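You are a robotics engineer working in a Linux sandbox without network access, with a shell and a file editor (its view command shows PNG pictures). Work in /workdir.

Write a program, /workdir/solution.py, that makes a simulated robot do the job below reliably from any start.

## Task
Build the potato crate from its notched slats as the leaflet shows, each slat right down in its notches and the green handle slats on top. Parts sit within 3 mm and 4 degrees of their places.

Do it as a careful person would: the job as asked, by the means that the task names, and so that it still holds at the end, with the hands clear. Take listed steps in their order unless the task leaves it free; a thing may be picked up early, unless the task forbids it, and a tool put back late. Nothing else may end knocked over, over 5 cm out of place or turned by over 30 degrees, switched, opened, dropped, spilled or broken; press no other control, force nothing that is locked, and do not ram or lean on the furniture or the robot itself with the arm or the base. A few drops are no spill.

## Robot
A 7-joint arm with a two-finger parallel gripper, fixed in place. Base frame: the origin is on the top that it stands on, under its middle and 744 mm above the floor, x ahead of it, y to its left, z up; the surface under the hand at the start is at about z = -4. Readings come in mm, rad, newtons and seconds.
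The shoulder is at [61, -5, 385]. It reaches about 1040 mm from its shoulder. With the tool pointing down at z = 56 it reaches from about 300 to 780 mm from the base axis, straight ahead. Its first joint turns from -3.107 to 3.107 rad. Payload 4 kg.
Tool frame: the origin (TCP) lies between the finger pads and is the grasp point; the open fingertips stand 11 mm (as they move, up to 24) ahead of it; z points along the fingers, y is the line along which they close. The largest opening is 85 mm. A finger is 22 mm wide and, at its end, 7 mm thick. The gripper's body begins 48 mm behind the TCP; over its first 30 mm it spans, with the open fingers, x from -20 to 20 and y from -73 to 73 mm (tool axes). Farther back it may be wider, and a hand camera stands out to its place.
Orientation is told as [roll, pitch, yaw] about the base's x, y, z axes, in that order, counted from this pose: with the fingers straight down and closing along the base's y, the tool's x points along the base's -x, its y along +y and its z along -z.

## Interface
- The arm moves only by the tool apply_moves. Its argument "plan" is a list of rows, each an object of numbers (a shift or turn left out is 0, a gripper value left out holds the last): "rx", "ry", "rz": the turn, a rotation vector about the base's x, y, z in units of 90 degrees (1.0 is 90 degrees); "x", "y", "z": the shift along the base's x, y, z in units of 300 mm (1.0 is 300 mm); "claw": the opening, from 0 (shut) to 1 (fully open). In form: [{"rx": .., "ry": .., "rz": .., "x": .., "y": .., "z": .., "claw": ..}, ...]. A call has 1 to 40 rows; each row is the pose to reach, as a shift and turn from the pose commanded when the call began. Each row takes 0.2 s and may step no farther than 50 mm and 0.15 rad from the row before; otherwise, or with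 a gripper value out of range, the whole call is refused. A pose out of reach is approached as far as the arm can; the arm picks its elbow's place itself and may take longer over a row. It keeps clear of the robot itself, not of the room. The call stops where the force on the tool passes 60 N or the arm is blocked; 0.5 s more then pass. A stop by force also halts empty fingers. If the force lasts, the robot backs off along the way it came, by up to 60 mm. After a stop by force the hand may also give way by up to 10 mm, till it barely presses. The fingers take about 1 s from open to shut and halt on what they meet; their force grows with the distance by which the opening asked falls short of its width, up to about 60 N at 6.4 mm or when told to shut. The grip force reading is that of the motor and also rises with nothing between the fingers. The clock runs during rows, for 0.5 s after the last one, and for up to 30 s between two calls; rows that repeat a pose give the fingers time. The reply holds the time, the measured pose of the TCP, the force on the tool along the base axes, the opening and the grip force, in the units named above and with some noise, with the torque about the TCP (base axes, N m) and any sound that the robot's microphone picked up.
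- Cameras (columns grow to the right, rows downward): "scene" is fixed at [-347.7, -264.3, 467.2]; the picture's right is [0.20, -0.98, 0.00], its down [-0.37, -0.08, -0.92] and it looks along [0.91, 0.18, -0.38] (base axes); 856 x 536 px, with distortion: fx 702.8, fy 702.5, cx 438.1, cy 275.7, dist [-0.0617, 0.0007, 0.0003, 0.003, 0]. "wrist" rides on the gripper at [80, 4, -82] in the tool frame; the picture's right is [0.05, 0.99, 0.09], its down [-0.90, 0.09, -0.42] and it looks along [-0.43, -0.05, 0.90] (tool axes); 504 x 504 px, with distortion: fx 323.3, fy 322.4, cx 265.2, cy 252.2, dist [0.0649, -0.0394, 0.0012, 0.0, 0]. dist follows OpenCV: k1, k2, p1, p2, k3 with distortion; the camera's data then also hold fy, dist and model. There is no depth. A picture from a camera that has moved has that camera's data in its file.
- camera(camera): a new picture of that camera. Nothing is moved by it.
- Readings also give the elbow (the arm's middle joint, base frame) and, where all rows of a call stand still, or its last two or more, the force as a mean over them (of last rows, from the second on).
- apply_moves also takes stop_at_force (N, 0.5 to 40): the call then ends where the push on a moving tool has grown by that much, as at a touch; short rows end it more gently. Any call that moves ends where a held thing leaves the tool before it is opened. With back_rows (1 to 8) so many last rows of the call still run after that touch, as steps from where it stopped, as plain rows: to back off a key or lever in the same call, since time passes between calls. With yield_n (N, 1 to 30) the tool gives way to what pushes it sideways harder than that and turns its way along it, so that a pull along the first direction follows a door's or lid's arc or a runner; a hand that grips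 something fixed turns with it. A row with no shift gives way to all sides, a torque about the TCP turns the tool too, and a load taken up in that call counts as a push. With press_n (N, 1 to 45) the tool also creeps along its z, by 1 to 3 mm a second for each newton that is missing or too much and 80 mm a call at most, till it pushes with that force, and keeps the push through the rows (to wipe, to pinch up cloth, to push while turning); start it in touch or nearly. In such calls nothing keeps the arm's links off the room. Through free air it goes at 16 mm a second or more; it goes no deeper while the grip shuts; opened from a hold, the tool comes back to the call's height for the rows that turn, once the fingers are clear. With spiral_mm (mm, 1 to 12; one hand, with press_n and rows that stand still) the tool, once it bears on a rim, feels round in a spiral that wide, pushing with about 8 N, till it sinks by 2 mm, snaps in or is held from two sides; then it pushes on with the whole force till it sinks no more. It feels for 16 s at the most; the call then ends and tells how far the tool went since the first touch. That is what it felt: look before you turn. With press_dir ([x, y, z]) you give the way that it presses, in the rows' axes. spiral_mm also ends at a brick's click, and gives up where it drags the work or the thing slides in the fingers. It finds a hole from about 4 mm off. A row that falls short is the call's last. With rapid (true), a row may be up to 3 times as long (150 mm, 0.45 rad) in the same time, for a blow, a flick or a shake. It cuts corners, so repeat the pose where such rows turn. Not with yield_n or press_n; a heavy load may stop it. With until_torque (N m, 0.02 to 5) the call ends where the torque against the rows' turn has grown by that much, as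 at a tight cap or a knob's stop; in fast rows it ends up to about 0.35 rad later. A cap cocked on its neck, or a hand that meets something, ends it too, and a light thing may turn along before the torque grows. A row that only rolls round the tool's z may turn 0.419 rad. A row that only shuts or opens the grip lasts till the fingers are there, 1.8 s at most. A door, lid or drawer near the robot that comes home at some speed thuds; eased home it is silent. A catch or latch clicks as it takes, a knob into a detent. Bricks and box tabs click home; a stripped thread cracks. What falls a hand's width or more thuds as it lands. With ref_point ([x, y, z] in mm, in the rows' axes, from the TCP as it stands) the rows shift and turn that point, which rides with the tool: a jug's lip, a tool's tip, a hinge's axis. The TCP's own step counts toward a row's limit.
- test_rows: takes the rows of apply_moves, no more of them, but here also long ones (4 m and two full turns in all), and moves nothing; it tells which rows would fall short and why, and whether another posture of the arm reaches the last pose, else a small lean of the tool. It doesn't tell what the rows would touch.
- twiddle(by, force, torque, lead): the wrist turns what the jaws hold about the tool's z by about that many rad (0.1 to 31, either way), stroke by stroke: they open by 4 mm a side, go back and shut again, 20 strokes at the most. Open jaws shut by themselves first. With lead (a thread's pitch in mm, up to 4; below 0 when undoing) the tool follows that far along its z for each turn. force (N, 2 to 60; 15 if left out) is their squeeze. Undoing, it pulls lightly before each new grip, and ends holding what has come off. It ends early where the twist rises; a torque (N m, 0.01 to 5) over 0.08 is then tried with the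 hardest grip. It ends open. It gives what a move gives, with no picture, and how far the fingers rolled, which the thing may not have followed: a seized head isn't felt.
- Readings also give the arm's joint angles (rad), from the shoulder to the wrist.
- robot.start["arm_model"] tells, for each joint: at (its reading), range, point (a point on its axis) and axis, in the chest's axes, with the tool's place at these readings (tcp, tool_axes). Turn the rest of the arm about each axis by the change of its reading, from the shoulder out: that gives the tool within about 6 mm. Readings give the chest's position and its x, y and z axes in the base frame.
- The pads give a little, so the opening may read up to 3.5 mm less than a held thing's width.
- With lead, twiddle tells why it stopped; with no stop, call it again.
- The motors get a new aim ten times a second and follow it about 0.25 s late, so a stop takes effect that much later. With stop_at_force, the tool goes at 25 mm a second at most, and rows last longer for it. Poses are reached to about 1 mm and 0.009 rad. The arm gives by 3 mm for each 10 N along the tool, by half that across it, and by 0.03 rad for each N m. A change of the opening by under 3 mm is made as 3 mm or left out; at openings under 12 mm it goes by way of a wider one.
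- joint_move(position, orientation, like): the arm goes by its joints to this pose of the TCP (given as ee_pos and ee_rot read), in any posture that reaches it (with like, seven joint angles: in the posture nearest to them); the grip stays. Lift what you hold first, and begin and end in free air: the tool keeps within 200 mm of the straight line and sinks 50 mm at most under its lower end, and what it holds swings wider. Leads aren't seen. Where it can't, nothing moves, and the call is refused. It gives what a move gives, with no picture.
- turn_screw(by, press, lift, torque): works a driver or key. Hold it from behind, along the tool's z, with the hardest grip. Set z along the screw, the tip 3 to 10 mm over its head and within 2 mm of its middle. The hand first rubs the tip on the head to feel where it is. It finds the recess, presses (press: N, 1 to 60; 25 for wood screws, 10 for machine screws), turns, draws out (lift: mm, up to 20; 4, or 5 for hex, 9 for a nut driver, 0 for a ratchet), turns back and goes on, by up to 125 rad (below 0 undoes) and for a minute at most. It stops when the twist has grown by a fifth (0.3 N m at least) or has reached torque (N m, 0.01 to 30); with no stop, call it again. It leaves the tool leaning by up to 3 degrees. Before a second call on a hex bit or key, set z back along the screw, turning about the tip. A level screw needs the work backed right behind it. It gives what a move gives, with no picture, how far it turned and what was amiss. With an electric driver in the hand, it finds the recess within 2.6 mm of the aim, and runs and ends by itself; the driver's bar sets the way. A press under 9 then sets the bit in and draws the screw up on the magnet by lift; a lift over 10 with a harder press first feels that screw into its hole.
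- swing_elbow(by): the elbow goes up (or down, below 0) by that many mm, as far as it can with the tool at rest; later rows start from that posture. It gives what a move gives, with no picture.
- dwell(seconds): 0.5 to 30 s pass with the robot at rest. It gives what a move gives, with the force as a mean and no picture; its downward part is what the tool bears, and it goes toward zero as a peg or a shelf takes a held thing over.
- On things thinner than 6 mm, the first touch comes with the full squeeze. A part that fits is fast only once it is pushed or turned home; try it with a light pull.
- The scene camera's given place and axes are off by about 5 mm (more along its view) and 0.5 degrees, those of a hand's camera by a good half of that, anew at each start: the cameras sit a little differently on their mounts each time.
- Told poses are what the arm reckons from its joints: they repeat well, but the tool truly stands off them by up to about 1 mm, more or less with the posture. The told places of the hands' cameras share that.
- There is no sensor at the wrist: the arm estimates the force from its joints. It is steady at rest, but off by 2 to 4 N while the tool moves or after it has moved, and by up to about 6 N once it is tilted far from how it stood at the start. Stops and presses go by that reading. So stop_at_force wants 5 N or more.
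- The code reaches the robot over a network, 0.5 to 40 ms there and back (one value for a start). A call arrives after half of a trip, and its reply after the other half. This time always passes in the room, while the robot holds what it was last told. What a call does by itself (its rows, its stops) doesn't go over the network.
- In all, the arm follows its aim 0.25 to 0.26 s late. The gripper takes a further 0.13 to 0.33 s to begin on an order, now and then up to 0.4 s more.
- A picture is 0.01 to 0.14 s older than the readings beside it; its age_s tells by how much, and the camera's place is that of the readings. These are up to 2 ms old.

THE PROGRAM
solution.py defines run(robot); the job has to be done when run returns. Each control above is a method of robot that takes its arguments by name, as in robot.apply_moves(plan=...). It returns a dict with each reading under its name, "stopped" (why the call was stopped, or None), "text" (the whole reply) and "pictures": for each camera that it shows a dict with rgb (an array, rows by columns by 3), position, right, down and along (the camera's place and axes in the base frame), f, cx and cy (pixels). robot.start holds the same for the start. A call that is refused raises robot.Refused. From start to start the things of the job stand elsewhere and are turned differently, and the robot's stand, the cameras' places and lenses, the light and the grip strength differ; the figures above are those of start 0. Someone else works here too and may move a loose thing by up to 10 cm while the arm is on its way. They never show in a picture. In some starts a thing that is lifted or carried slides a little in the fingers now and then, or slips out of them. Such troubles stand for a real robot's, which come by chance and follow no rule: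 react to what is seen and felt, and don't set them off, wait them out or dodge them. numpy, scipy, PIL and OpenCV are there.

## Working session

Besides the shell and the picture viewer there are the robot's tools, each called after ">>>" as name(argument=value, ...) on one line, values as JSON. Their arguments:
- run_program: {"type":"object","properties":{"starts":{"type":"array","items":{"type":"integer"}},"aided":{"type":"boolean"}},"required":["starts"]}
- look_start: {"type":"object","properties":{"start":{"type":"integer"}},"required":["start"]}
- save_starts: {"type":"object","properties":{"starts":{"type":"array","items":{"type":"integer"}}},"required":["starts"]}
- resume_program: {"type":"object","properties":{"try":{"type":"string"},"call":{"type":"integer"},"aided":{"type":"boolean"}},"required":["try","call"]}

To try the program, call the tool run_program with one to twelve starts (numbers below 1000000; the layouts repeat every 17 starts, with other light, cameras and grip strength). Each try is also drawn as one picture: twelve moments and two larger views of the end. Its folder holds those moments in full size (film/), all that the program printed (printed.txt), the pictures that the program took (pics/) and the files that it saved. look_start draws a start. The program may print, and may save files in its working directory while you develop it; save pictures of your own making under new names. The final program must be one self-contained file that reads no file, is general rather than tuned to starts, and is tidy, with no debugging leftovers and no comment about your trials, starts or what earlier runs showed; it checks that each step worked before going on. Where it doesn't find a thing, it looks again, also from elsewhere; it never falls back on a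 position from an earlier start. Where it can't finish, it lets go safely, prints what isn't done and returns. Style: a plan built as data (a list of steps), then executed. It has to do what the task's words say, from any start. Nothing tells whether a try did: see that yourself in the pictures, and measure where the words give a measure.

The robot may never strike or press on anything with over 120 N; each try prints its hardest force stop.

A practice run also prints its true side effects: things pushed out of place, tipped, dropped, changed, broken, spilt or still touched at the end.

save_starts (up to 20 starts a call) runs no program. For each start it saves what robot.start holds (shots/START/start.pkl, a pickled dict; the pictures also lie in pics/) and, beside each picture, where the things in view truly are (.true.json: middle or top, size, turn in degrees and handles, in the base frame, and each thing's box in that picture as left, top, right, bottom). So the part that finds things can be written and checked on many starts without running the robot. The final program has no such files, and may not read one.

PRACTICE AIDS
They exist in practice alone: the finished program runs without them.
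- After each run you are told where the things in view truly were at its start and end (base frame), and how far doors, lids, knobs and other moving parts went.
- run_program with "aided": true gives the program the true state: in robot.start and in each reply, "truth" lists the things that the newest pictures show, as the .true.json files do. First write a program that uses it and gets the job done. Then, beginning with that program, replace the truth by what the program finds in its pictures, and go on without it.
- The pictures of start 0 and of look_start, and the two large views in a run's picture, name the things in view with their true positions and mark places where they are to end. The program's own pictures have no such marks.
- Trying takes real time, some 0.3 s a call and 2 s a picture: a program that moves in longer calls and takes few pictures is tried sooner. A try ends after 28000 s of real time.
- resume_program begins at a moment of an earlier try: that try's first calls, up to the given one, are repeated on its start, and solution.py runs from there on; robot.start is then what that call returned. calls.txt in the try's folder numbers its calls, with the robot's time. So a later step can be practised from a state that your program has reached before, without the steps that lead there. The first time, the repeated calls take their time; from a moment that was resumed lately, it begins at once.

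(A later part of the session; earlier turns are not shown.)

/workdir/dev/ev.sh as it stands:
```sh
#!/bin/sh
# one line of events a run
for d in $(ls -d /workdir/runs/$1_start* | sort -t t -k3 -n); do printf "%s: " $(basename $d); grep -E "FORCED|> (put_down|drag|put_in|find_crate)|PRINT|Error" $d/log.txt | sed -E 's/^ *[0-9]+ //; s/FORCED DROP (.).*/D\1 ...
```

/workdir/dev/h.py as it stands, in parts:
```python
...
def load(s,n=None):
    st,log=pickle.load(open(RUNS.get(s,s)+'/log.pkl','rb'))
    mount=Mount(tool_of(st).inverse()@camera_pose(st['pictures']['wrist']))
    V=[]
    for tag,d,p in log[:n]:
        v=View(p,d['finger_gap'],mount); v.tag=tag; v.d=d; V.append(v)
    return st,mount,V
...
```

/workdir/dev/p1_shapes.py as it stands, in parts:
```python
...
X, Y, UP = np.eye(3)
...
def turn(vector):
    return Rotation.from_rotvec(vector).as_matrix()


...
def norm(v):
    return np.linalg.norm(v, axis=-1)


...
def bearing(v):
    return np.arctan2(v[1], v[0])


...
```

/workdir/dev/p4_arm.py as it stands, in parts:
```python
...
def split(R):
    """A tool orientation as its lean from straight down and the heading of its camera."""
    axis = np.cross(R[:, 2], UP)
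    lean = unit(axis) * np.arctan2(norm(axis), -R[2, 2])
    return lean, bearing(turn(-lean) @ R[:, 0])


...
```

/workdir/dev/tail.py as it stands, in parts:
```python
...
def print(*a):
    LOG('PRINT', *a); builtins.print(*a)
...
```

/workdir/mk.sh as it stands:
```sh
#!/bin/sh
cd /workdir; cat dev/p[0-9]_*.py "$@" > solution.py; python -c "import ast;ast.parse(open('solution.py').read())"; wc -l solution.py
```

>>> run_program(starts=[238,239,240,241,242,243,244,245,247,248], aided=true)

```text
start 238: the program ran to its end; ended at 532 s after 313 calls; force stops 0; side effects: none; picture: runs/028_start238/film.png
truly, at the start (base frame, mm): slatted bottom middle [535.0, 65.0, 30.0], turned -129.0 degrees; short slat middle [783.0, 271.0, 30.0], turned -48.0 degrees; short slat middle [751.0, 242.0, 30.0], turned -48.0 degrees; long slat middle [203.0, -197.0, 3.0], turned 128.0 degrees; long slat middle [324.0, -135.0, 30.0], turned 146.0 degrees; short slat middle [700.0, 242.0, 30.0], turned 127.0 degrees; short slat middle [686.0, 184.0, 30.0], turned -48.0 degrees; long slat middle [370.0, -59.0, 30.0], turned -48.0 degrees; long slat middle [402.0, -30.0, 30.0], turned -48.0 degrees; handle slat middle [816.0, 300.0, 36.0], turned -48.0 degrees; handle slat middle [463.0, 172.0, 36.0], turned -138.0 degrees; leaflet middle [708.0, -127.0, 128.0], turned -138.0 degrees; crate parts board middle [536.0, 90.0, 1.0], turned -138.0 degrees
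truly, at the end (base frame, mm): slatted bottom middle [534.0, 64.0, 30.0], turned -129.0 degrees; short slat middle [603.0, 151.0, 116.0], turned -39.0 degrees; short slat middle [466.0, -23.0, 116.0], turned -39.0 degrees; long slat middle [476.0, 111.0, 145.0], turned 51.0 degrees; long slat middle [592.0, 17.0, 145.0], turned -129.0 degrees; short slat middle [603.0, 150.0, 59.0], turned 141.0 degrees; short slat middle [465.0, -23.0, 59.0], turned -39.0 degrees; long slat middle [593.0, 17.0, 87.0], turned 52.0 degrees; long slat middle [476.0, 110.0, 88.0], turned 52.0 degrees; handle slat middle [603.0, 150.0, 180.0], turned -39.0 degrees; handle slat middle [465.0, -22.0, 180.0], turned 141.0 degrees; leaflet middle [708.0, -127.0, 128.0], turned -138.0 degrees; crate parts board middle [536.0, 90.0, 1.0], turned -138.0 degrees
The crate is built.

start 239: the program ran to its end; ended at 416 s after 249 calls; force stops 0; side effects: none; picture: runs/028_start239/film.png
truly, at the start (base frame, mm): slatted bottom middle [510.0, 15.0, 24.0], turned -36.0 degrees; short slat middle [259.0, 199.0, 24.0], turned 54.0 degrees; short slat middle [303.0, 178.0, 24.0], turned 46.0 degrees; long slat middle [722.0, -277.0, 24.0], turned -126.0 degrees; long slat middle [710.0, -207.0, 24.0], turned -124.0 degrees; short slat middle [331.0, 147.0, 24.0], turned 54.0 degrees; short slat middle [366.0, 121.0, 24.0], turned 54.0 degrees; long slat middle [676.0, -142.0, 24.0], turned 54.0 degrees; long slat middle [641.0, -116.0, 24.0], turned 54.0 degrees; handle slat middle [223.0, 226.0, 30.0], turned 54.0 degrees; handle slat middle [432.0, -91.0, 30.0], turned -36.0 degrees; crate parts board middle [493.0, -8.0, -4.0], turned -36.0 degrees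; leaflet middle [664.0, 214.0, 123.0], turned -38.0 degrees
truly, at the end (base frame, mm): slatted bottom middle [512.0, 15.0, 24.0], turned -36.0 degrees; short slat middle [427.0, 77.0, 107.0], turned 54.0 degrees; short slat middle [599.0, -47.0, 107.0], turned 54.0 degrees; long slat middle [471.0, -43.0, 135.0], turned -36.0 degrees; long slat middle [555.0, 73.0, 135.0], turned 144.0 degrees; short slat middle [426.0, 77.0, 52.0], turned 54.0 degrees; short slat middle [598.0, -47.0, 52.0], turned 54.0 degrees; long slat middle [471.0, -43.0, 80.0], turned -36.0 degrees; long slat middle [554.0, 73.0, 80.0], turned -36.0 degrees; handle slat middle [427.0, 77.0, 169.0], turned 54.0 degrees; handle slat middle [599.0, -48.0, 169.0], turned 54.0 degrees; crate parts board middle [493.0, -8.0, -4.0], turned -36.0 degrees; leaflet middle [664.0, 214.0, 123.0], turned -38.0 degrees
The crate is built.

start 240: the program ran to its end; ended at 480 s after 299 calls; force stops 0; side effects: none; picture: runs/028_start240/film.png
truly, at the start (base frame, mm): slatted bottom middle [513.0, 24.0, 31.0], turned -32.0 degrees; short slat middle [271.0, 217.0, 31.0], turned 56.0 degrees; short slat middle [308.0, 193.0, 31.0], turned 56.0 degrees; long slat middle [778.0, -158.0, 31.0], turned 56.0 degrees; long slat middle [741.0, -133.0, 31.0], turned 56.0 degrees; short slat middle [345.0, 168.0, 31.0], turned 56.0 degrees; short slat middle [382.0, 143.0, 31.0], turned 56.0 degrees; long slat middle [704.0, -108.0, 31.0], turned 56.0 degrees; long slat middle [667.0, -84.0, 31.0], turned 56.0 degrees; handle slat middle [234.0, 242.0, 37.0], turned 56.0 degrees; handle slat middle [455.0, -69.0, 37.0], turned -34.0 degrees; leaflet middle [665.0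, 262.0, 131.0], turned -37.0 degrees; crate parts board middle [515.0, 19.0, 4.0], turned -34.0 degrees
truly, at the end (base frame, mm): slatted bottom middle [513.0, 24.0, 31.0], turned -32.0 degrees; short slat middle [426.0, 80.0, 113.0], turned 58.0 degrees; short slat middle [602.0, -30.0, 113.0], turned 58.0 degrees; long slat middle [476.0, -34.0, 140.0], turned 148.0 degrees; long slat middle [551.0, 84.0, 140.0], turned -32.0 degrees; short slat middle [426.0, 80.0, 58.0], turned 58.0 degrees; short slat middle [601.0, -31.0, 58.0], turned 58.0 degrees; long slat middle [477.0, -35.0, 86.0], turned -32.0 degrees; long slat middle [551.0, 84.0, 86.0], turned -32.0 degrees; handle slat middle [425.0, 80.0, 173.0], turned 57.0 degrees; handle slat middle [601.0, -30.0, 173.0], turned 58.0 degrees; crate parts board middle [515.0, 19.0, 4.0], turned -34.0 degrees; leaflet middle [665.0, 262.0, 131.0], turned -37.0 degrees
Looking again: the slat slipped out of the fingers.
Looking again: the slat slipped out of the fingers.
The crate is built.

start 241: the program ran to its end; ended at 548 s after 327 calls; force stops 0; side effects: none; picture: runs/028_start241/film.png
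truly, at the start (base frame, mm): slatted bottom middle [536.0, 41.0, 27.0], turned -133.0 degrees; short slat middle [759.0, 250.0, 27.0], turned -49.0 degrees; short slat middle [725.0, 220.0, 27.0], turned -49.0 degrees; long slat middle [215.0, -196.0, 27.0], turned -79.0 degrees; long slat middle [295.0, -116.0, 27.0], turned -49.0 degrees; short slat middle [691.0, 191.0, 27.0], turned -49.0 degrees; short slat middle [657.0, 161.0, 27.0], turned -49.0 degrees; long slat middle [329.0, -87.0, 27.0], turned -49.0 degrees; long slat middle [363.0, -57.0, 27.0], turned -49.0 degrees; handle slat middle [793.0, 279.0, 33.0], turned -49.0 degrees; handle slat middle [433.0, 144.0, 33.0], turned -139.0 degrees; crate parts board middle [503.0, 65.0, 0.0], turned -139.0 degrees; leaflet middle [700.0, -143.0, 127.0], turned -137.0 degrees
truly, at the end (base frame, mm): slatted bottom middle [537.0, 41.0, 27.0], turned -133.0 degrees; short slat middle [608.0, 117.0, 109.0], turned -43.0 degrees; short slat middle [466.0, -35.0, 109.0], turned -43.0 degrees; long slat middle [486.0, 89.0, 136.0], turned 47.0 degrees; long slat middle [588.0, -7.0, 136.0], turned 47.0 degrees; short slat middle [608.0, 117.0, 54.0], turned -43.0 degrees; short slat middle [467.0, -35.0, 54.0], turned -43.0 degrees; long slat middle [486.0, 89.0, 81.0], turned 47.0 degrees; long slat middle [589.0, -6.0, 81.0], turned 47.0 degrees; handle slat middle [608.0, 117.0, 169.0], turned 137.0 degrees; handle slat middle [466.0, -34.0, 169.0], turned 137.0 degrees; crate parts board middle [503.0, 65.0, 0.0], turned -139.0 degrees; leaflet middle [700.0, -143.0, 127.0], turned -137.0 degrees
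Looking again: the slat slipped out of the fingers.
The crate is built.

start 242: the program ran to its end; ended at 407 s after 243 calls; force stops 0; side effects: none; picture: runs/028_start242/film.png
truly, at the start (base frame, mm): slatted bottom middle [513.0, 131.0, 27.0], turned -128.0 degrees; short slat middle [703.0, 378.0, 27.0], turned -38.0 degrees; short slat middle [676.0, 343.0, 27.0], turned -38.0 degrees; long slat middle [280.0, -93.0, 27.0], turned -45.0 degrees; long slat middle [324.0, -67.0, 27.0], turned -38.0 degrees; short slat middle [649.0, 308.0, 27.0], turned -38.0 degrees; short slat middle [622.0, 272.0, 27.0], turned -38.0 degrees; long slat middle [351.0, -32.0, 27.0], turned -38.0 degrees; long slat middle [378.0, 3.0, 27.0], turned -38.0 degrees; handle slat middle [730.0, 413.0, 33.0], turned -38.0 degrees; handle slat middle [405.0, 214.0, 33.0], turned -128.0 degrees; crate parts board middle [490.0, 149.0, -1.0], turned -128.0 degrees
truly, at the end (base frame, mm): slatted bottom middle [513.0, 131.0, 27.0], turned -128.0 degrees; short slat middle [580.0, 217.0, 112.0], turned -39.0 degrees; short slat middle [446.0, 46.0, 112.0], turned -39.0 degrees; long slat middle [456.0, 177.0, 140.0], turned 52.0 degrees; long slat middle [570.0, 86.0, 140.0], turned 52.0 degrees; short slat middle [580.0, 217.0, 55.0], turned -38.0 degrees; short slat middle [447.0, 46.0, 55.0], turned -38.0 degrees; long slat middle [456.0, 177.0, 83.0], turned 52.0 degrees; long slat middle [571.0, 86.0, 83.0], turned 52.0 degrees; handle slat middle [580.0, 216.0, 175.0], turned -39.0 degrees; handle slat middle [446.0, 46.0, 175.0], turned 141.0 degrees; leaflet middle [713.0, -13.0, 126.0], turned -126.0 degrees; crate parts board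 middle [490.0, 149.0, -1.0], turned -128.0 degrees
The crate is built.

start 243: the program ran to its end; ended at 426 s after 259 calls; force stops 0; side effects: none; picture: runs/028_start243/film.png
truly, at the start (base frame, mm): slatted bottom middle [548.0, -26.0, 33.0], turned -35.0 degrees; short slat middle [305.0, 146.0, 33.0], turned 55.0 degrees; short slat middle [340.0, 122.0, 33.0], turned 55.0 degrees; long slat middle [841.0, -231.0, 33.0], turned 38.0 degrees; long slat middle [744.0, -200.0, 33.0], turned 55.0 degrees; short slat middle [374.0, 97.0, 33.0], turned 55.0 degrees; short slat middle [409.0, 73.0, 33.0], turned 55.0 degrees; long slat middle [710.0, -175.0, 33.0], turned 55.0 degrees; long slat middle [655.0, -160.0, 33.0], turned -121.0 degrees; handle slat middle [270.0, 171.0, 39.0], turned 55.0 degrees; handle slat middle [471.0, -135.0, 39.0], turned -35.0 degrees; leaflet middle [694.0, 177.0, 130.0], turned -37.0 degrees; crate parts board middle [532.0, -49.0, 4.0], turned -35.0 degrees
truly, at the end (base frame, mm): slatted bottom middle [549.0, -26.0, 33.0], turned -35.0 degrees; short slat middle [457.0, 40.0, 122.0], turned 55.0 degrees; short slat middle [643.0, -92.0, 122.0], turned 55.0 degrees; long slat middle [506.0, -89.0, 152.0], turned -35.0 degrees; long slat middle [505.0, -89.0, 92.0], turned 145.0 degrees; short slat middle [456.0, 40.0, 63.0], turned 55.0 degrees; short slat middle [642.0, -92.0, 63.0], turned 55.0 degrees; long slat middle [594.0, 36.0, 92.0], turned -35.0 degrees; long slat middle [594.0, 36.0, 152.0], turned 145.0 degrees; handle slat middle [457.0, 39.0, 188.0], turned 55.0 degrees; handle slat middle [643.0, -91.0, 188.0], turned 55.0 degrees; crate parts board middle [532.0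, -49.0, 4.0], turned -35.0 degrees; leaflet middle [694.0, 177.0, 130.0], turned -37.0 degrees
The crate is built.

start 244: the program ran to its end; ended at 416 s after 255 calls; force stops 0; side effects: none; picture: runs/028_start244/film.png
truly, at the start (base frame, mm): slatted bottom middle [575.0, -24.0, 28.0], turned -36.0 degrees; short slat middle [334.0, 153.0, 28.0], turned 54.0 degrees; short slat middle [368.0, 128.0, 28.0], turned 54.0 degrees; long slat middle [803.0, -228.0, 28.0], turned 54.0 degrees; long slat middle [769.0, -202.0, 28.0], turned 54.0 degrees; short slat middle [376.0, 90.0, 28.0], turned 51.0 degrees; short slat middle [437.0, 77.0, 28.0], turned 54.0 degrees; long slat middle [734.0, -177.0, 28.0], turned 54.0 degrees; long slat middle [700.0, -152.0, 28.0], turned 54.0 degrees; handle slat middle [300.0, 178.0, 34.0], turned 54.0 degrees; handle slat middle [494.0, -136.0, 34.0], turned -36.0 degrees; crate parts board middle [558.0, -48.0, 2.0], turned -36.0 degrees
truly, at the end (base frame, mm): slatted bottom middle [577.0, -23.0, 28.0], turned -36.0 degrees; short slat middle [496.0, 37.0, 108.0], turned 53.0 degrees; short slat middle [659.0, -83.0, 108.0], turned 54.0 degrees; long slat middle [537.0, -78.0, 134.0], turned 144.0 degrees; long slat middle [618.0, 31.0, 134.0], turned 144.0 degrees; short slat middle [496.0, 37.0, 55.0], turned 53.0 degrees; short slat middle [658.0, -84.0, 55.0], turned 54.0 degrees; long slat middle [537.0, -78.0, 81.0], turned -37.0 degrees; long slat middle [618.0, 31.0, 81.0], turned -37.0 degrees; handle slat middle [496.0, 36.0, 166.0], turned 54.0 degrees; handle slat middle [659.0, -83.0, 166.0], turned 54.0 degrees; crate parts board middle [558.0, -48.0, 2.0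], turned -36.0 degrees; leaflet middle [734.0, 174.0, 129.0], turned -34.0 degrees
The crate is built.

start 245: the program ran to its end; ended at 403 s after 243 calls; force stops 0; side effects: none; picture: runs/028_start245/film.png
truly, at the start (base frame, mm): slatted bottom middle [545.0, 136.0, 29.0], turned -134.0 degrees; short slat middle [754.0, 349.0, 29.0], turned -44.0 degrees; short slat middle [724.0, 319.0, 29.0], turned -44.0 degrees; long slat middle [257.0, -78.0, 29.0], turned -34.0 degrees; long slat middle [342.0, -30.0, 29.0], turned -44.0 degrees; short slat middle [693.0, 279.0, 29.0], turned -44.0 degrees; short slat middle [665.0, 258.0, 29.0], turned -44.0 degrees; long slat middle [372.0, 1.0, 29.0], turned -44.0 degrees; long slat middle [401.0, 31.0, 29.0], turned -44.0 degrees; handle slat middle [784.0, 379.0, 34.0], turned -44.0 degrees; handle slat middle [447.0, 232.0, 34.0], turned -134.0 degrees; leaflet middle [707.0, -46.0, 128.0], turned -135.0 degrees; crate parts board middle [524.0, 156.0, 1.0], turned -134.0 degrees
truly, at the end (base frame, mm): slatted bottom middle [547.0, 135.0, 29.0], turned -134.0 degrees; short slat middle [621.0, 210.0, 111.0], turned -44.0 degrees; short slat middle [475.0, 60.0, 111.0], turned -44.0 degrees; long slat middle [498.0, 184.0, 138.0], turned 46.0 degrees; long slat middle [599.0, 86.0, 138.0], turned 46.0 degrees; short slat middle [621.0, 210.0, 56.0], turned -44.0 degrees; short slat middle [475.0, 60.0, 56.0], turned -44.0 degrees; long slat middle [498.0, 184.0, 83.0], turned 46.0 degrees; long slat middle [599.0, 86.0, 83.0], turned 46.0 degrees; handle slat middle [621.0, 210.0, 171.0], turned -44.0 degrees; handle slat middle [475.0, 60.0, 171.0], turned 136.0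 degrees; leaflet middle [707.0, -46.0, 128.0], turned -135.0 degrees; crate parts board middle [524.0, 156.0, 1.0], turned -134.0 degrees
The crate is built.

start 247: the program ran to its end; ended at 406 s after 251 calls; force stops 0; side effects: none; picture: runs/028_start247/film.png
truly, at the start (base frame, mm): slatted bottom middle [538.0, -35.0, 29.0], turned -143.0 degrees; short slat middle [782.0, 148.0, 29.0], turned -53.0 degrees; short slat middle [747.0, 122.0, 29.0], turned -53.0 degrees; long slat middle [272.0, -196.0, 29.0], turned -53.0 degrees; long slat middle [307.0, -170.0, 29.0], turned -53.0 degrees; short slat middle [712.0, 96.0, 29.0], turned -53.0 degrees; short slat middle [677.0, 70.0, 29.0], turned -53.0 degrees; long slat middle [342.0, -144.0, 29.0], turned -53.0 degrees; long slat middle [376.0, -118.0, 29.0], turned -53.0 degrees; handle slat middle [816.0, 174.0, 35.0], turned -53.0 degrees; handle slat middle [455.0, 76.0, 35.0], turned -143.0 degrees; leaflet middle [712.0, -222.0, 129.0], turned -144.0 degrees; crate parts board middle [520.0, -11.0, 3.0], turned -143.0 degrees
truly, at the end (base frame, mm): slatted bottom middle [539.0, -33.0, 29.0], turned -143.0 degrees; short slat middle [620.0, 26.0, 108.0], turned -53.0 degrees; short slat middle [459.0, -93.0, 108.0], turned -53.0 degrees; long slat middle [499.0, 21.0, 134.0], turned 36.0 degrees; long slat middle [579.0, -88.0, 134.0], turned 36.0 degrees; short slat middle [620.0, 26.0, 55.0], turned -53.0 degrees; short slat middle [459.0, -93.0, 55.0], turned -53.0 degrees; long slat middle [499.0, 21.0, 82.0], turned 37.0 degrees; long slat middle [579.0, -88.0, 82.0], turned 37.0 degrees; handle slat middle [620.0, 26.0, 166.0], turned -53.0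 degrees; handle slat middle [458.0, -93.0, 166.0], turned 127.0 degrees; crate parts board middle [520.0, -11.0, 3.0], turned -143.0 degrees; leaflet middle [712.0, -222.0, 129.0], turned -144.0 degrees
The crate is built.

start 248: the program ran to its end; ended at 422 s after 260 calls; force stops 0; side effects: none; picture: runs/028_start248/film.png
truly, at the start (base frame, mm): slatted bottom middle [511.0, 91.0, 28.0], turned 47.0 degrees; short slat middle [741.0, 335.0, 28.0], turned -42.0 degrees; short slat middle [711.0, 302.0, 28.0], turned -42.0 degrees; long slat middle [256.0, -60.0, 28.0], turned 140.0 degrees; long slat middle [331.0, -75.0, 28.0], turned -42.0 degrees; short slat middle [682.0, 269.0, 28.0], turned -42.0 degrees; short slat middle [652.0, 237.0, 28.0], turned -42.0 degrees; long slat middle [360.0, -42.0, 28.0], turned -42.0 degrees; long slat middle [390.0, -10.0, 28.0], turned -42.0 degrees; handle slat middle [770.0, 367.0, 34.0], turned -42.0 degrees; handle slat middle [432.0, 198.0, 34.0], turned -132.0 degrees; leaflet middle [741.0, -57.0, 129.0], turned -132.0 degrees; crate parts board middle [512.0, 125.0, 2.0], turned -132.0 degrees
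truly, at the end (base frame, mm): slatted bottom middle [513.0, 91.0, 28.0], turned 46.0 degrees; short slat middle [584.0, 163.0, 107.0], turned -44.0 degrees; short slat middle [444.0, 19.0, 107.0], turned -44.0 degrees; long slat middle [465.0, 138.0, 133.0], turned -134.0 degrees; long slat middle [562.0, 44.0, 133.0], turned 46.0 degrees; short slat middle [583.0, 163.0, 54.0], turned -44.0 degrees; short slat middle [443.0, 18.0, 54.0], turned -44.0 degrees; long slat middle [465.0, 138.0, 81.0], turned 46.0 degrees; long slat middle [562.0, 43.0, 81.0], turned 46.0 degrees; handle slat middle [584.0, 163.0, 165.0], turned -44.0 degrees; handle slat middle [444.0, 19.0, 165.0], turned 136.0 degrees; leaflet middle [741.0, -57.0, 129.0], turned -132.0 degrees; crate parts board middle [512.0, 125.0, 2.0], turned -132.0 degrees
The crate is built.
```

```bash
cd /workdir && cat dev/chk.py; cat > dev/t16.py <<'EOF'
exec(open('/workdir/dev/h.py').read())
for d in sorted(glob.glob('/workdir/runs/0[12][0-9]_start*')):
    if d.split('/')[-1]<sys.argv[1]: continue
    try: st,log=pickle.load(open(d+'/log.pkl','rb'))
    except Exception: continue
    T={}
    for s,r,p in log[-4:]:
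        for t in r.get('truth') or []: T[(t['name'],)+tuple(t['centre'])]=t
    B=[t for t in T.values() if t['name']=='slatted bottom']; S=[t for t in T.values() if t['name'].endswith(' slat')]
    if len(B)!=1 or len(S)!=10 or len(log[-1][0]['parts'][0][4])<10: continue
    sc=log[-1][0]['parts'][0][3]; b=np.array(B[0]['centre']); C=np.array(sorted([t['centre'] for t in S],key=lambda c:c[2]))-b
    y0=np.radians(B[0]['yaw']); q=lambda a:(a-y0+np.pi/4)%(np.pi/2)-np.pi/4
    yaw=y0+np.average([0,q(bearing(C[0]-C[1])),q(bearing(C[2]-C[3]))],weights=[1,3,1.5]); L=C@turn(yaw*UP)
    E=np.array([l[:2]-(np.array([np.sign(l[0])*107,0]) if (i//2)%2==0 else np.array([0,np.sign(l[1])*72]))*sc for i,l in enumerate(L)])
    print(d.split('/')[-1][1:],'max %.1f'%norm(E).max(),'top',E[-2:].mean(0).round(1),end=' | ')
EOF
OMP_NUM_THREADS=1 python dev/t16.py 014
```

```text
import pickle,sys,glob,numpy as np
np.set_printoptions(suppress=True,precision=1,linewidth=200)
for d in sorted(glob.glob('/workdir/runs/%s_start*'%sys.argv[1]),key=lambda d:int(d.split('start')[1])):
    try: st,log=pickle.load(open(d+'/log.pkl','rb'))
    except Exception as e: print(d,e); continue
    T=max((r['truth'] or [] for _,r,_ in log[-4:]),key=len)
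    b=[t for t in T if t['name']=='slatted bottom']
    if not b: print(d,'no truth'); continue
    b=b[0]; s=b['size'][0]/262; c=np.array(b['centre'])
    b0=[t for t in st['truth'] if t['name']=='slatted bottom'][0]
    L={}
    for t in T:
        if t['name'].endswith('slat'):
            z=(t['centre'][2]-c[2])/s-(6 if 'handle' in t['name'] else 0)
            L.setdefault(round(z/28),[]).append(np.array(t['centre'])-c-[0,0,s*(28*round(z/28)+(6 if 'handle' in t['name'] else 0))])
    print(d[14:],'moved',(c-b0['centre'])[:2],' '.join(f"L{k}x{len(v)}{np.mean(v,0)[:2]}" for k,v in sorted(L.items())),'maxdz %.1f'%max(abs(x[2]) for v in L.values() for x in v))
22_start24 max 2.0 top [-1.   1.1] | 22_start26 max 0.8 top [0.3 0.4] | 22_start27 max 1.4 top [ 0.7 -0. ] | 23_start29 max 1.4 top [ 0.9 -0.5] | 23_start30 max 1.1 top [-0.7  0.1] | 23_start32 max 1.8 top [-0.3  1.4] | 23_start33 max 1.5 top [0.8 0.6] | 23_start35 max 0.8 top [-0.3  0.4] | 24_start36 max 0.3 top [0. 0.] | 24_start37 max 2.1 top [-1.1 -1. ] | 24_start38 max 1.6 top [-1.1  0.3] | 24_start51 max 2.4 top [-0.2  1.8] | 27_start212 max 1.3 top [1.1 0.2] | 27_start216 max 1.2 top [0.1 1.1] | 27_start217 max 1.8 top [0.8 0.7] | 27_start218 max 1.6 top [ 1.4 -0.3] | 27_start219 max 1.8 top [-1.4 -0.3] | 27_start220 max 1.1 top [-0.3  0.4] | 27_start224 max 1.1 top [0. 0.] | 27_start232 max 2.7 top [-1.8  1.1] | 28_start238 max 1.2 top [0. 0.] | 28_start239 max 1.2 top [1.1 0.2] | 28_start240 max 1.7 top [-0.5  0.8] | 28_start241 max 1.3 top [-0.4 -0.3] | 28_start242 max 1.1 top [0. 0.] | 28_start243 max 1.4 top [0.8 0.6] | 28_start244 max 1.3 top [ 0.7 -0.1] | 28_start245 max 1.5 top [-0.7  0.7] | 28_start247 max 0.8 top [0.3 0.4] | 28_start248 max 1.0 top [ 0.7 -0.7] | 
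```

```bash
cd /workdir && sed '/^_pick = Job.pick/,$d' dev/drops.py > dev/drops_only.py && ./mk.sh dev/tail.py dev/drops_only.py
```

```text
1793 solution.py
```

>>> run_program(starts=[249,250,251,252,253,254,255], aided=true)

```text
start 249: the program ran to its end; ended at 463 s after 278 calls; force stops 0; side effects: none; picture: runs/029_start249/film.png
truly, at the start (base frame, mm): slatted bottom middle [546.0, 209.0, 29.0], turned -13.0 degrees; short slat middle [238.0, 282.0, 29.0], turned 77.0 degrees; short slat middle [281.0, 272.0, 29.0], turned 77.0 degrees; long slat middle [886.0, 118.0, 29.0], turned 69.0 degrees; long slat middle [808.0, 117.0, 29.0], turned 77.0 degrees; short slat middle [325.0, 261.0, 29.0], turned 77.0 degrees; short slat middle [369.0, 251.0, 29.0], turned 77.0 degrees; long slat middle [764.0, 127.0, 29.0], turned 77.0 degrees; long slat middle [720.0, 137.0, 29.0], turned 77.0 degrees; handle slat middle [194.0, 292.0, 35.0], turned 77.0 degrees; handle slat middle [514.0, 75.0, 35.0], turned -13.0 degrees; leaflet middle [607.0, 452.0, 127.0], turned -15.0 degrees; crate parts board middle [539.0, 180.0, 0.0], turned -13.0 degrees
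truly, at the end (base frame, mm): slatted bottom middle [546.0, 210.0, 29.0], turned -14.0 degrees; short slat middle [438.0, 237.0, 116.0], turned 76.0 degrees; short slat middle [654.0, 183.0, 116.0], turned 76.0 degrees; long slat middle [529.0, 137.0, 145.0], turned 166.0 degrees; long slat middle [565.0, 283.0, 145.0], turned 166.0 degrees; short slat middle [438.0, 237.0, 58.0], turned 76.0 degrees; short slat middle [654.0, 184.0, 58.0], turned 76.0 degrees; long slat middle [528.0, 137.0, 87.0], turned 166.0 degrees; long slat middle [564.0, 283.0, 87.0], turned -14.0 degrees; handle slat middle [439.0, 237.0, 180.0], turned 76.0 degrees; handle slat middle [655.0, 183.0, 180.0], turned 76.0 degrees; crate parts board middle [539.0, 180.0, 0.0], turned -13.0 degrees
The crate is built.

start 250: the program ran to its end; ended at 829 s after 518 calls; force stops 0; side effects: none; picture: runs/029_start250/film.png
truly, at the start (base frame, mm): slatted bottom middle [549.0, 2.0, 28.0], turned -149.0 degrees; short slat middle [818.0, 163.0, 28.0], turned -59.0 degrees; short slat middle [780.0, 140.0, 28.0], turned -59.0 degrees; long slat middle [214.0, -194.0, 28.0], turned -80.0 degrees; long slat middle [300.0, -115.0, 28.0], turned -59.0 degrees; short slat middle [742.0, 117.0, 28.0], turned -59.0 degrees; short slat middle [703.0, 94.0, 28.0], turned -59.0 degrees; long slat middle [338.0, -92.0, 28.0], turned -59.0 degrees; long slat middle [377.0, -69.0, 28.0], turned -59.0 degrees; handle slat middle [857.0, 186.0, 35.0], turned -59.0 degrees; handle slat middle [482.0, 114.0, 35.0], turned -149.0 degrees; crate parts board middle [535.0, 26.0, 0.0], turned -149.0 degrees
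truly, at the end (base frame, mm): slatted bottom middle [551.0, 2.0, 28.0], turned -149.0 degrees; short slat middle [645.0, 59.0, 114.0], turned -59.0 degrees; short slat middle [458.0, -55.0, 114.0], turned -59.0 degrees; long slat middle [513.0, 65.0, 143.0], turned 31.0 degrees; long slat middle [590.0, -61.0, 143.0], turned 31.0 degrees; short slat middle [645.0, 59.0, 57.0], turned -59.0 degrees; short slat middle [457.0, -55.0, 57.0], turned -59.0 degrees; long slat middle [513.0, 65.0, 86.0], turned 31.0 degrees; long slat middle [590.0, -61.0, 86.0], turned 31.0 degrees; handle slat middle [458.0, -55.0, 178.0], turned 121.0 degrees; handle slat middle [646.0, 59.0, 178.0], turned 121.0 degrees; crate parts board middle [535.0, 26.0, 0.0], turned -149.0 degrees; leaflet middle [678.0, -201.0, 127.0], turned -150.0 degrees
The crate is built.

start 251: the program ran to its end; ended at 904 s after 535 calls; force stops 0; side effects: none; picture: runs/029_start251/film.png
truly, at the start (base frame, mm): slatted bottom middle [522.0, 135.0, 33.0], turned -130.0 degrees; short slat middle [731.0, 380.0, 33.0], turned -40.0 degrees; short slat middle [701.0, 345.0, 33.0], turned -40.0 degrees; long slat middle [274.0, -133.0, 33.0], turned 107.0 degrees; long slat middle [319.0, -61.0, 33.0], turned -40.0 degrees; short slat middle [671.0, 310.0, 33.0], turned -40.0 degrees; short slat middle [642.0, 275.0, 33.0], turned -40.0 degrees; long slat middle [349.0, -26.0, 33.0], turned -40.0 degrees; long slat middle [378.0, 9.0, 33.0], turned -40.0 degrees; handle slat middle [760.0, 415.0, 39.0], turned -40.0 degrees; handle slat middle [423.0, 219.0, 39.0], turned -130.0 degrees; crate parts board middle [501.0, 153.0, 5.0], turned -130.0 degrees
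truly, at the end (base frame, mm): slatted bottom middle [521.0, 135.0, 33.0], turned -130.0 degrees; short slat middle [452.0, 52.0, 118.0], turned -40.0 degrees; short slat middle [591.0, 218.0, 118.0], turned 140.0 degrees; long slat middle [466.0, 182.0, 146.0], turned -130.0 degrees; long slat middle [578.0, 88.0, 146.0], turned 50.0 degrees; short slat middle [591.0, 217.0, 61.0], turned -40.0 degrees; short slat middle [451.0, 52.0, 61.0], turned -40.0 degrees; long slat middle [466.0, 182.0, 89.0], turned 50.0 degrees; long slat middle [577.0, 88.0, 89.0], turned 50.0 degrees; handle slat middle [591.0, 217.0, 180.0], turned -40.0 degrees; handle slat middle [452.0, 52.0, 180.0], turned 140.0 degrees; leaflet middle [661.0, -72.0, 131.0], turned -129.0 degrees; crate parts board middle [501.0, 153.0, 5.0], turned -130.0 degrees
The crate is built.

start 252: the program ran to its end; ended at 823 s after 505 calls; force stops 0; side effects: none; picture: runs/029_start252/film.png
truly, at the start (base frame, mm): slatted bottom middle [573.0, -36.0, 35.0], turned -34.0 degrees; short slat middle [300.0, 119.0, 35.0], turned 62.0 degrees; short slat middle [348.0, 115.0, 35.0], turned 56.0 degrees; long slat middle [824.0, -239.0, 35.0], turned 56.0 degrees; long slat middle [786.0, -214.0, 35.0], turned 56.0 degrees; short slat middle [385.0, 90.0, 35.0], turned 56.0 degrees; short slat middle [422.0, 65.0, 35.0], turned 56.0 degrees; long slat middle [749.0, -189.0, 35.0], turned 56.0 degrees; long slat middle [711.0, -164.0, 35.0], turned 56.0 degrees; handle slat middle [273.0, 166.0, 41.0], turned 56.0 degrees; handle slat middle [500.0, -144.0, 41.0], turned -34.0 degrees
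truly, at the end (base frame, mm): slatted bottom middle [574.0, -36.0, 35.0], turned -34.0 degrees; short slat middle [480.0, 28.0, 124.0], turned 56.0 degrees; short slat middle [668.0, -98.0, 124.0], turned 56.0 degrees; long slat middle [616.0, 28.0, 153.0], turned 146.0 degrees; long slat middle [532.0, -99.0, 94.0], turned 146.0 degrees; short slat middle [480.0, 28.0, 64.0], turned 56.0 degrees; short slat middle [668.0, -99.0, 64.0], turned 56.0 degrees; long slat middle [531.0, -99.0, 153.0], turned -34.0 degrees; long slat middle [617.0, 28.0, 94.0], turned -34.0 degrees; handle slat middle [480.0, 28.0, 189.0], turned 56.0 degrees; handle slat middle [668.0, -99.0, 189.0], turned 56.0 degrees; crate parts board middle [557.0, -60.0, 5.0], turned -34.0 degrees; leaflet middle [699.0, 180.0, 132.0], turned -35.0 degrees
The crate is built.

start 253: the program ran to its end; ended at 839 s after 516 calls; force stops 0; side effects: none; picture: runs/029_start253/film.png
truly, at the start (base frame, mm): slatted bottom middle [553.0, -17.0, 23.0], turned -147.0 degrees; short slat middle [815.0, 152.0, 23.0], turned -57.0 degrees; short slat middle [778.0, 128.0, 23.0], turned -57.0 degrees; long slat middle [192.0, -167.0, 23.0], turned 122.0 degrees; long slat middle [309.0, -140.0, 23.0], turned -57.0 degrees; short slat middle [740.0, 104.0, 23.0], turned -57.0 degrees; short slat middle [703.0, 80.0, 23.0], turned -57.0 degrees; long slat middle [346.0, -116.0, 23.0], turned -57.0 degrees; long slat middle [384.0, -92.0, 23.0], turned -57.0 degrees; handle slat middle [852.0, 176.0, 29.0], turned -57.0 degrees; handle slat middle [480.0, 96.0, 29.0], turned -147.0 degrees; leaflet middle [663.0, -232.0, 123.0], turned -147.0 degrees
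truly, at the end (base frame, mm): slatted bottom middle [551.0, -16.0, 23.0], turned -149.0 degrees; short slat middle [462.0, -70.0, 105.0], turned -59.0 degrees; short slat middle [640.0, 38.0, 51.0], turned -59.0 degrees; long slat middle [515.0, 44.0, 132.0], turned -149.0 degrees; long slat middle [587.0, -76.0, 132.0], turned 31.0 degrees; short slat middle [640.0, 38.0, 105.0], turned 121.0 degrees; short slat middle [462.0, -70.0, 51.0], turned -59.0 degrees; long slat middle [515.0, 44.0, 78.0], turned 31.0 degrees; long slat middle [587.0, -76.0, 78.0], turned 31.0 degrees; handle slat middle [640.0, 37.0, 166.0], turned -59.0 degrees; handle slat middle [462.0, -70.0, 166.0], turned 121.0 degrees; crate parts board middle [538.0, 7.0, -4.0], turned -147.0 degrees; leaflet middle [663.0, -232.0, 123.0], turned -147.0 degrees
The crate is built.

start 254: the program ran to its end; ended at 1011 s after 591 calls; force stops 0; side effects: none; picture: runs/029_start254/film.png
truly, at the start (base frame, mm): slatted bottom middle [578.0, 17.0, 33.0], turned -34.0 degrees; short slat middle [325.0, 188.0, 33.0], turned 56.0 degrees; short slat middle [361.0, 164.0, 33.0], turned 56.0 degrees; long slat middle [821.0, -270.0, 33.0], turned -124.0 degrees; long slat middle [818.0, -160.0, 33.0], turned -131.0 degrees; short slat middle [397.0, 139.0, 33.0], turned 56.0 degrees; short slat middle [433.0, 115.0, 33.0], turned 56.0 degrees; long slat middle [748.0, -130.0, 33.0], turned 56.0 degrees; long slat middle [677.0, -161.0, 33.0], turned 59.0 degrees; handle slat middle [289.0, 212.0, 40.0], turned 56.0 degrees; handle slat middle [505.0, -91.0, 40.0], turned -34.0 degrees; leaflet middle [718.0, 213.0, 132.0], turned -34.0 degrees
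truly, at the end (base frame, mm): slatted bottom middle [579.0, 17.0, 33.0], turned -34.0 degrees; short slat middle [488.0, 80.0, 121.0], turned 56.0 degrees; short slat middle [673.0, -45.0, 121.0], turned 56.0 degrees; long slat middle [538.0, -45.0, 92.0], turned -34.0 degrees; long slat middle [622.0, 80.0, 150.0], turned 146.0 degrees; short slat middle [487.0, 80.0, 62.0], turned 56.0 degrees; short slat middle [672.0, -45.0, 62.0], turned 56.0 degrees; long slat middle [539.0, -45.0, 150.0], turned 146.0 degrees; long slat middle [622.0, 80.0, 92.0], turned -34.0 degrees; handle slat middle [673.0, -45.0, 185.0], turned 56.0 degrees; handle slat middle [488.0, 80.0, 185.0], turned 56.0 degrees; crate parts board middle [563.0, -6.0, 5.0], turned -34.0 degrees; leaflet middle [718.0, 213.0, 132.0], turned -34.0 degrees
The crate is built.

start 255: the program ran to its end; ended at 848 s after 501 calls; force stops 0; side effects: none; picture: runs/029_start255/film.png
truly, at the start (base frame, mm): slatted bottom middle [535.0, 65.0, 30.0], turned -129.0 degrees; short slat middle [783.0, 271.0, 30.0], turned -48.0 degrees; short slat middle [751.0, 242.0, 30.0], turned -48.0 degrees; long slat middle [212.0, -191.0, 3.0], turned 128.0 degrees; long slat middle [324.0, -135.0, 30.0], turned 146.0 degrees; short slat middle [700.0, 242.0, 30.0], turned 127.0 degrees; short slat middle [686.0, 184.0, 30.0], turned -48.0 degrees; long slat middle [370.0, -59.0, 30.0], turned -48.0 degrees; long slat middle [402.0, -30.0, 30.0], turned -48.0 degrees; handle slat middle [816.0, 300.0, 36.0], turned -48.0 degrees; handle slat middle [463.0, 172.0, 36.0], turned -138.0 degrees; crate parts board middle [536.0, 90.0, 1.0], turned -138.0 degrees; leaflet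 middle [708.0, -127.0, 128.0], turned -138.0 degrees
truly, at the end (base frame, mm): slatted bottom middle [535.0, 64.0, 30.0], turned -129.0 degrees; short slat middle [605.0, 150.0, 116.0], turned -39.0 degrees; short slat middle [466.0, -23.0, 116.0], turned -39.0 degrees; long slat middle [478.0, 110.0, 145.0], turned 51.0 degrees; long slat middle [594.0, 17.0, 145.0], turned -129.0 degrees; short slat middle [604.0, 150.0, 59.0], turned 141.0 degrees; short slat middle [466.0, -22.0, 59.0], turned -39.0 degrees; long slat middle [593.0, 17.0, 87.0], turned 51.0 degrees; long slat middle [477.0, 110.0, 87.0], turned 51.0 degrees; handle slat middle [605.0, 149.0, 180.0], turned -39.0 degrees; handle slat middle [467.0, -23.0, 180.0], turned 141.0 degrees; leaflet middle [708.0, -127.0, 128.0], turned -138.0 degrees; crate parts board middle [536.0, 90.0, 1.0], turned -138.0 degrees
The crate is built.
```

```bash
cd /workdir && dev/ev.sh 029 | grep . ; ./mk.sh && cp solution.py dev/final_030.py && grep -n -i -E "trial|start [0-9]|debug|earlier run|TODO|truth|open\(" solution.py; md5sum solution.py
```

```text
029_start249: 9xi Dh s i Dh s i The crate is built. 
029_start250: 5xi Ds s i Ds s 2xi Ds s 2xi Dl s 2xi Dl s 2xi Dh s i aside92 Dh s aside92 s [the slat has moved] aside92 aside22 s i The crate is built. 
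029_start251: i Ds s 4xi s i aside95 s aside95 Ds s aside95 Ds s aside95 Ds s aside95 aside21 3xi s i s i Dl s aside131 2xi Dh s 2xi The crate is built. 
029_start252: i Ds s 2xi Ds s i Ds s 3xi Dl s i Dl s aside139 2xi Ds s 2xi Ds s aside101 aside23 2xi aside23 3xi The crate is built. 
029_start253: 2xi Ds s i Ds s aside83 2xi Dl s 3xi Ds s DRAG aside83 Ds s aside83 i Ds [a part (short) is not where it was] i Ds s i aside11 5xi The crate is built. 
029_start254: 4xi Dl s aside135 Dl s aside135 i Dl s aside135 Dl s aside135 aside98 i Dl s aside135 i Dl s aside135 3xi Ds s i aside21 i aside21 3xi The crate is built. 
029_start255: aside24 Dh s aside24 aside18 2xi Ds s aside95 3xi Dl s i Ds s i Ds s 2xi Dl s i aside131 i Dl s aside131 aside18 3xi The crate is built. 
1689 solution.py
fb0e473486897bb463b3af90da31db62  solution.py
```

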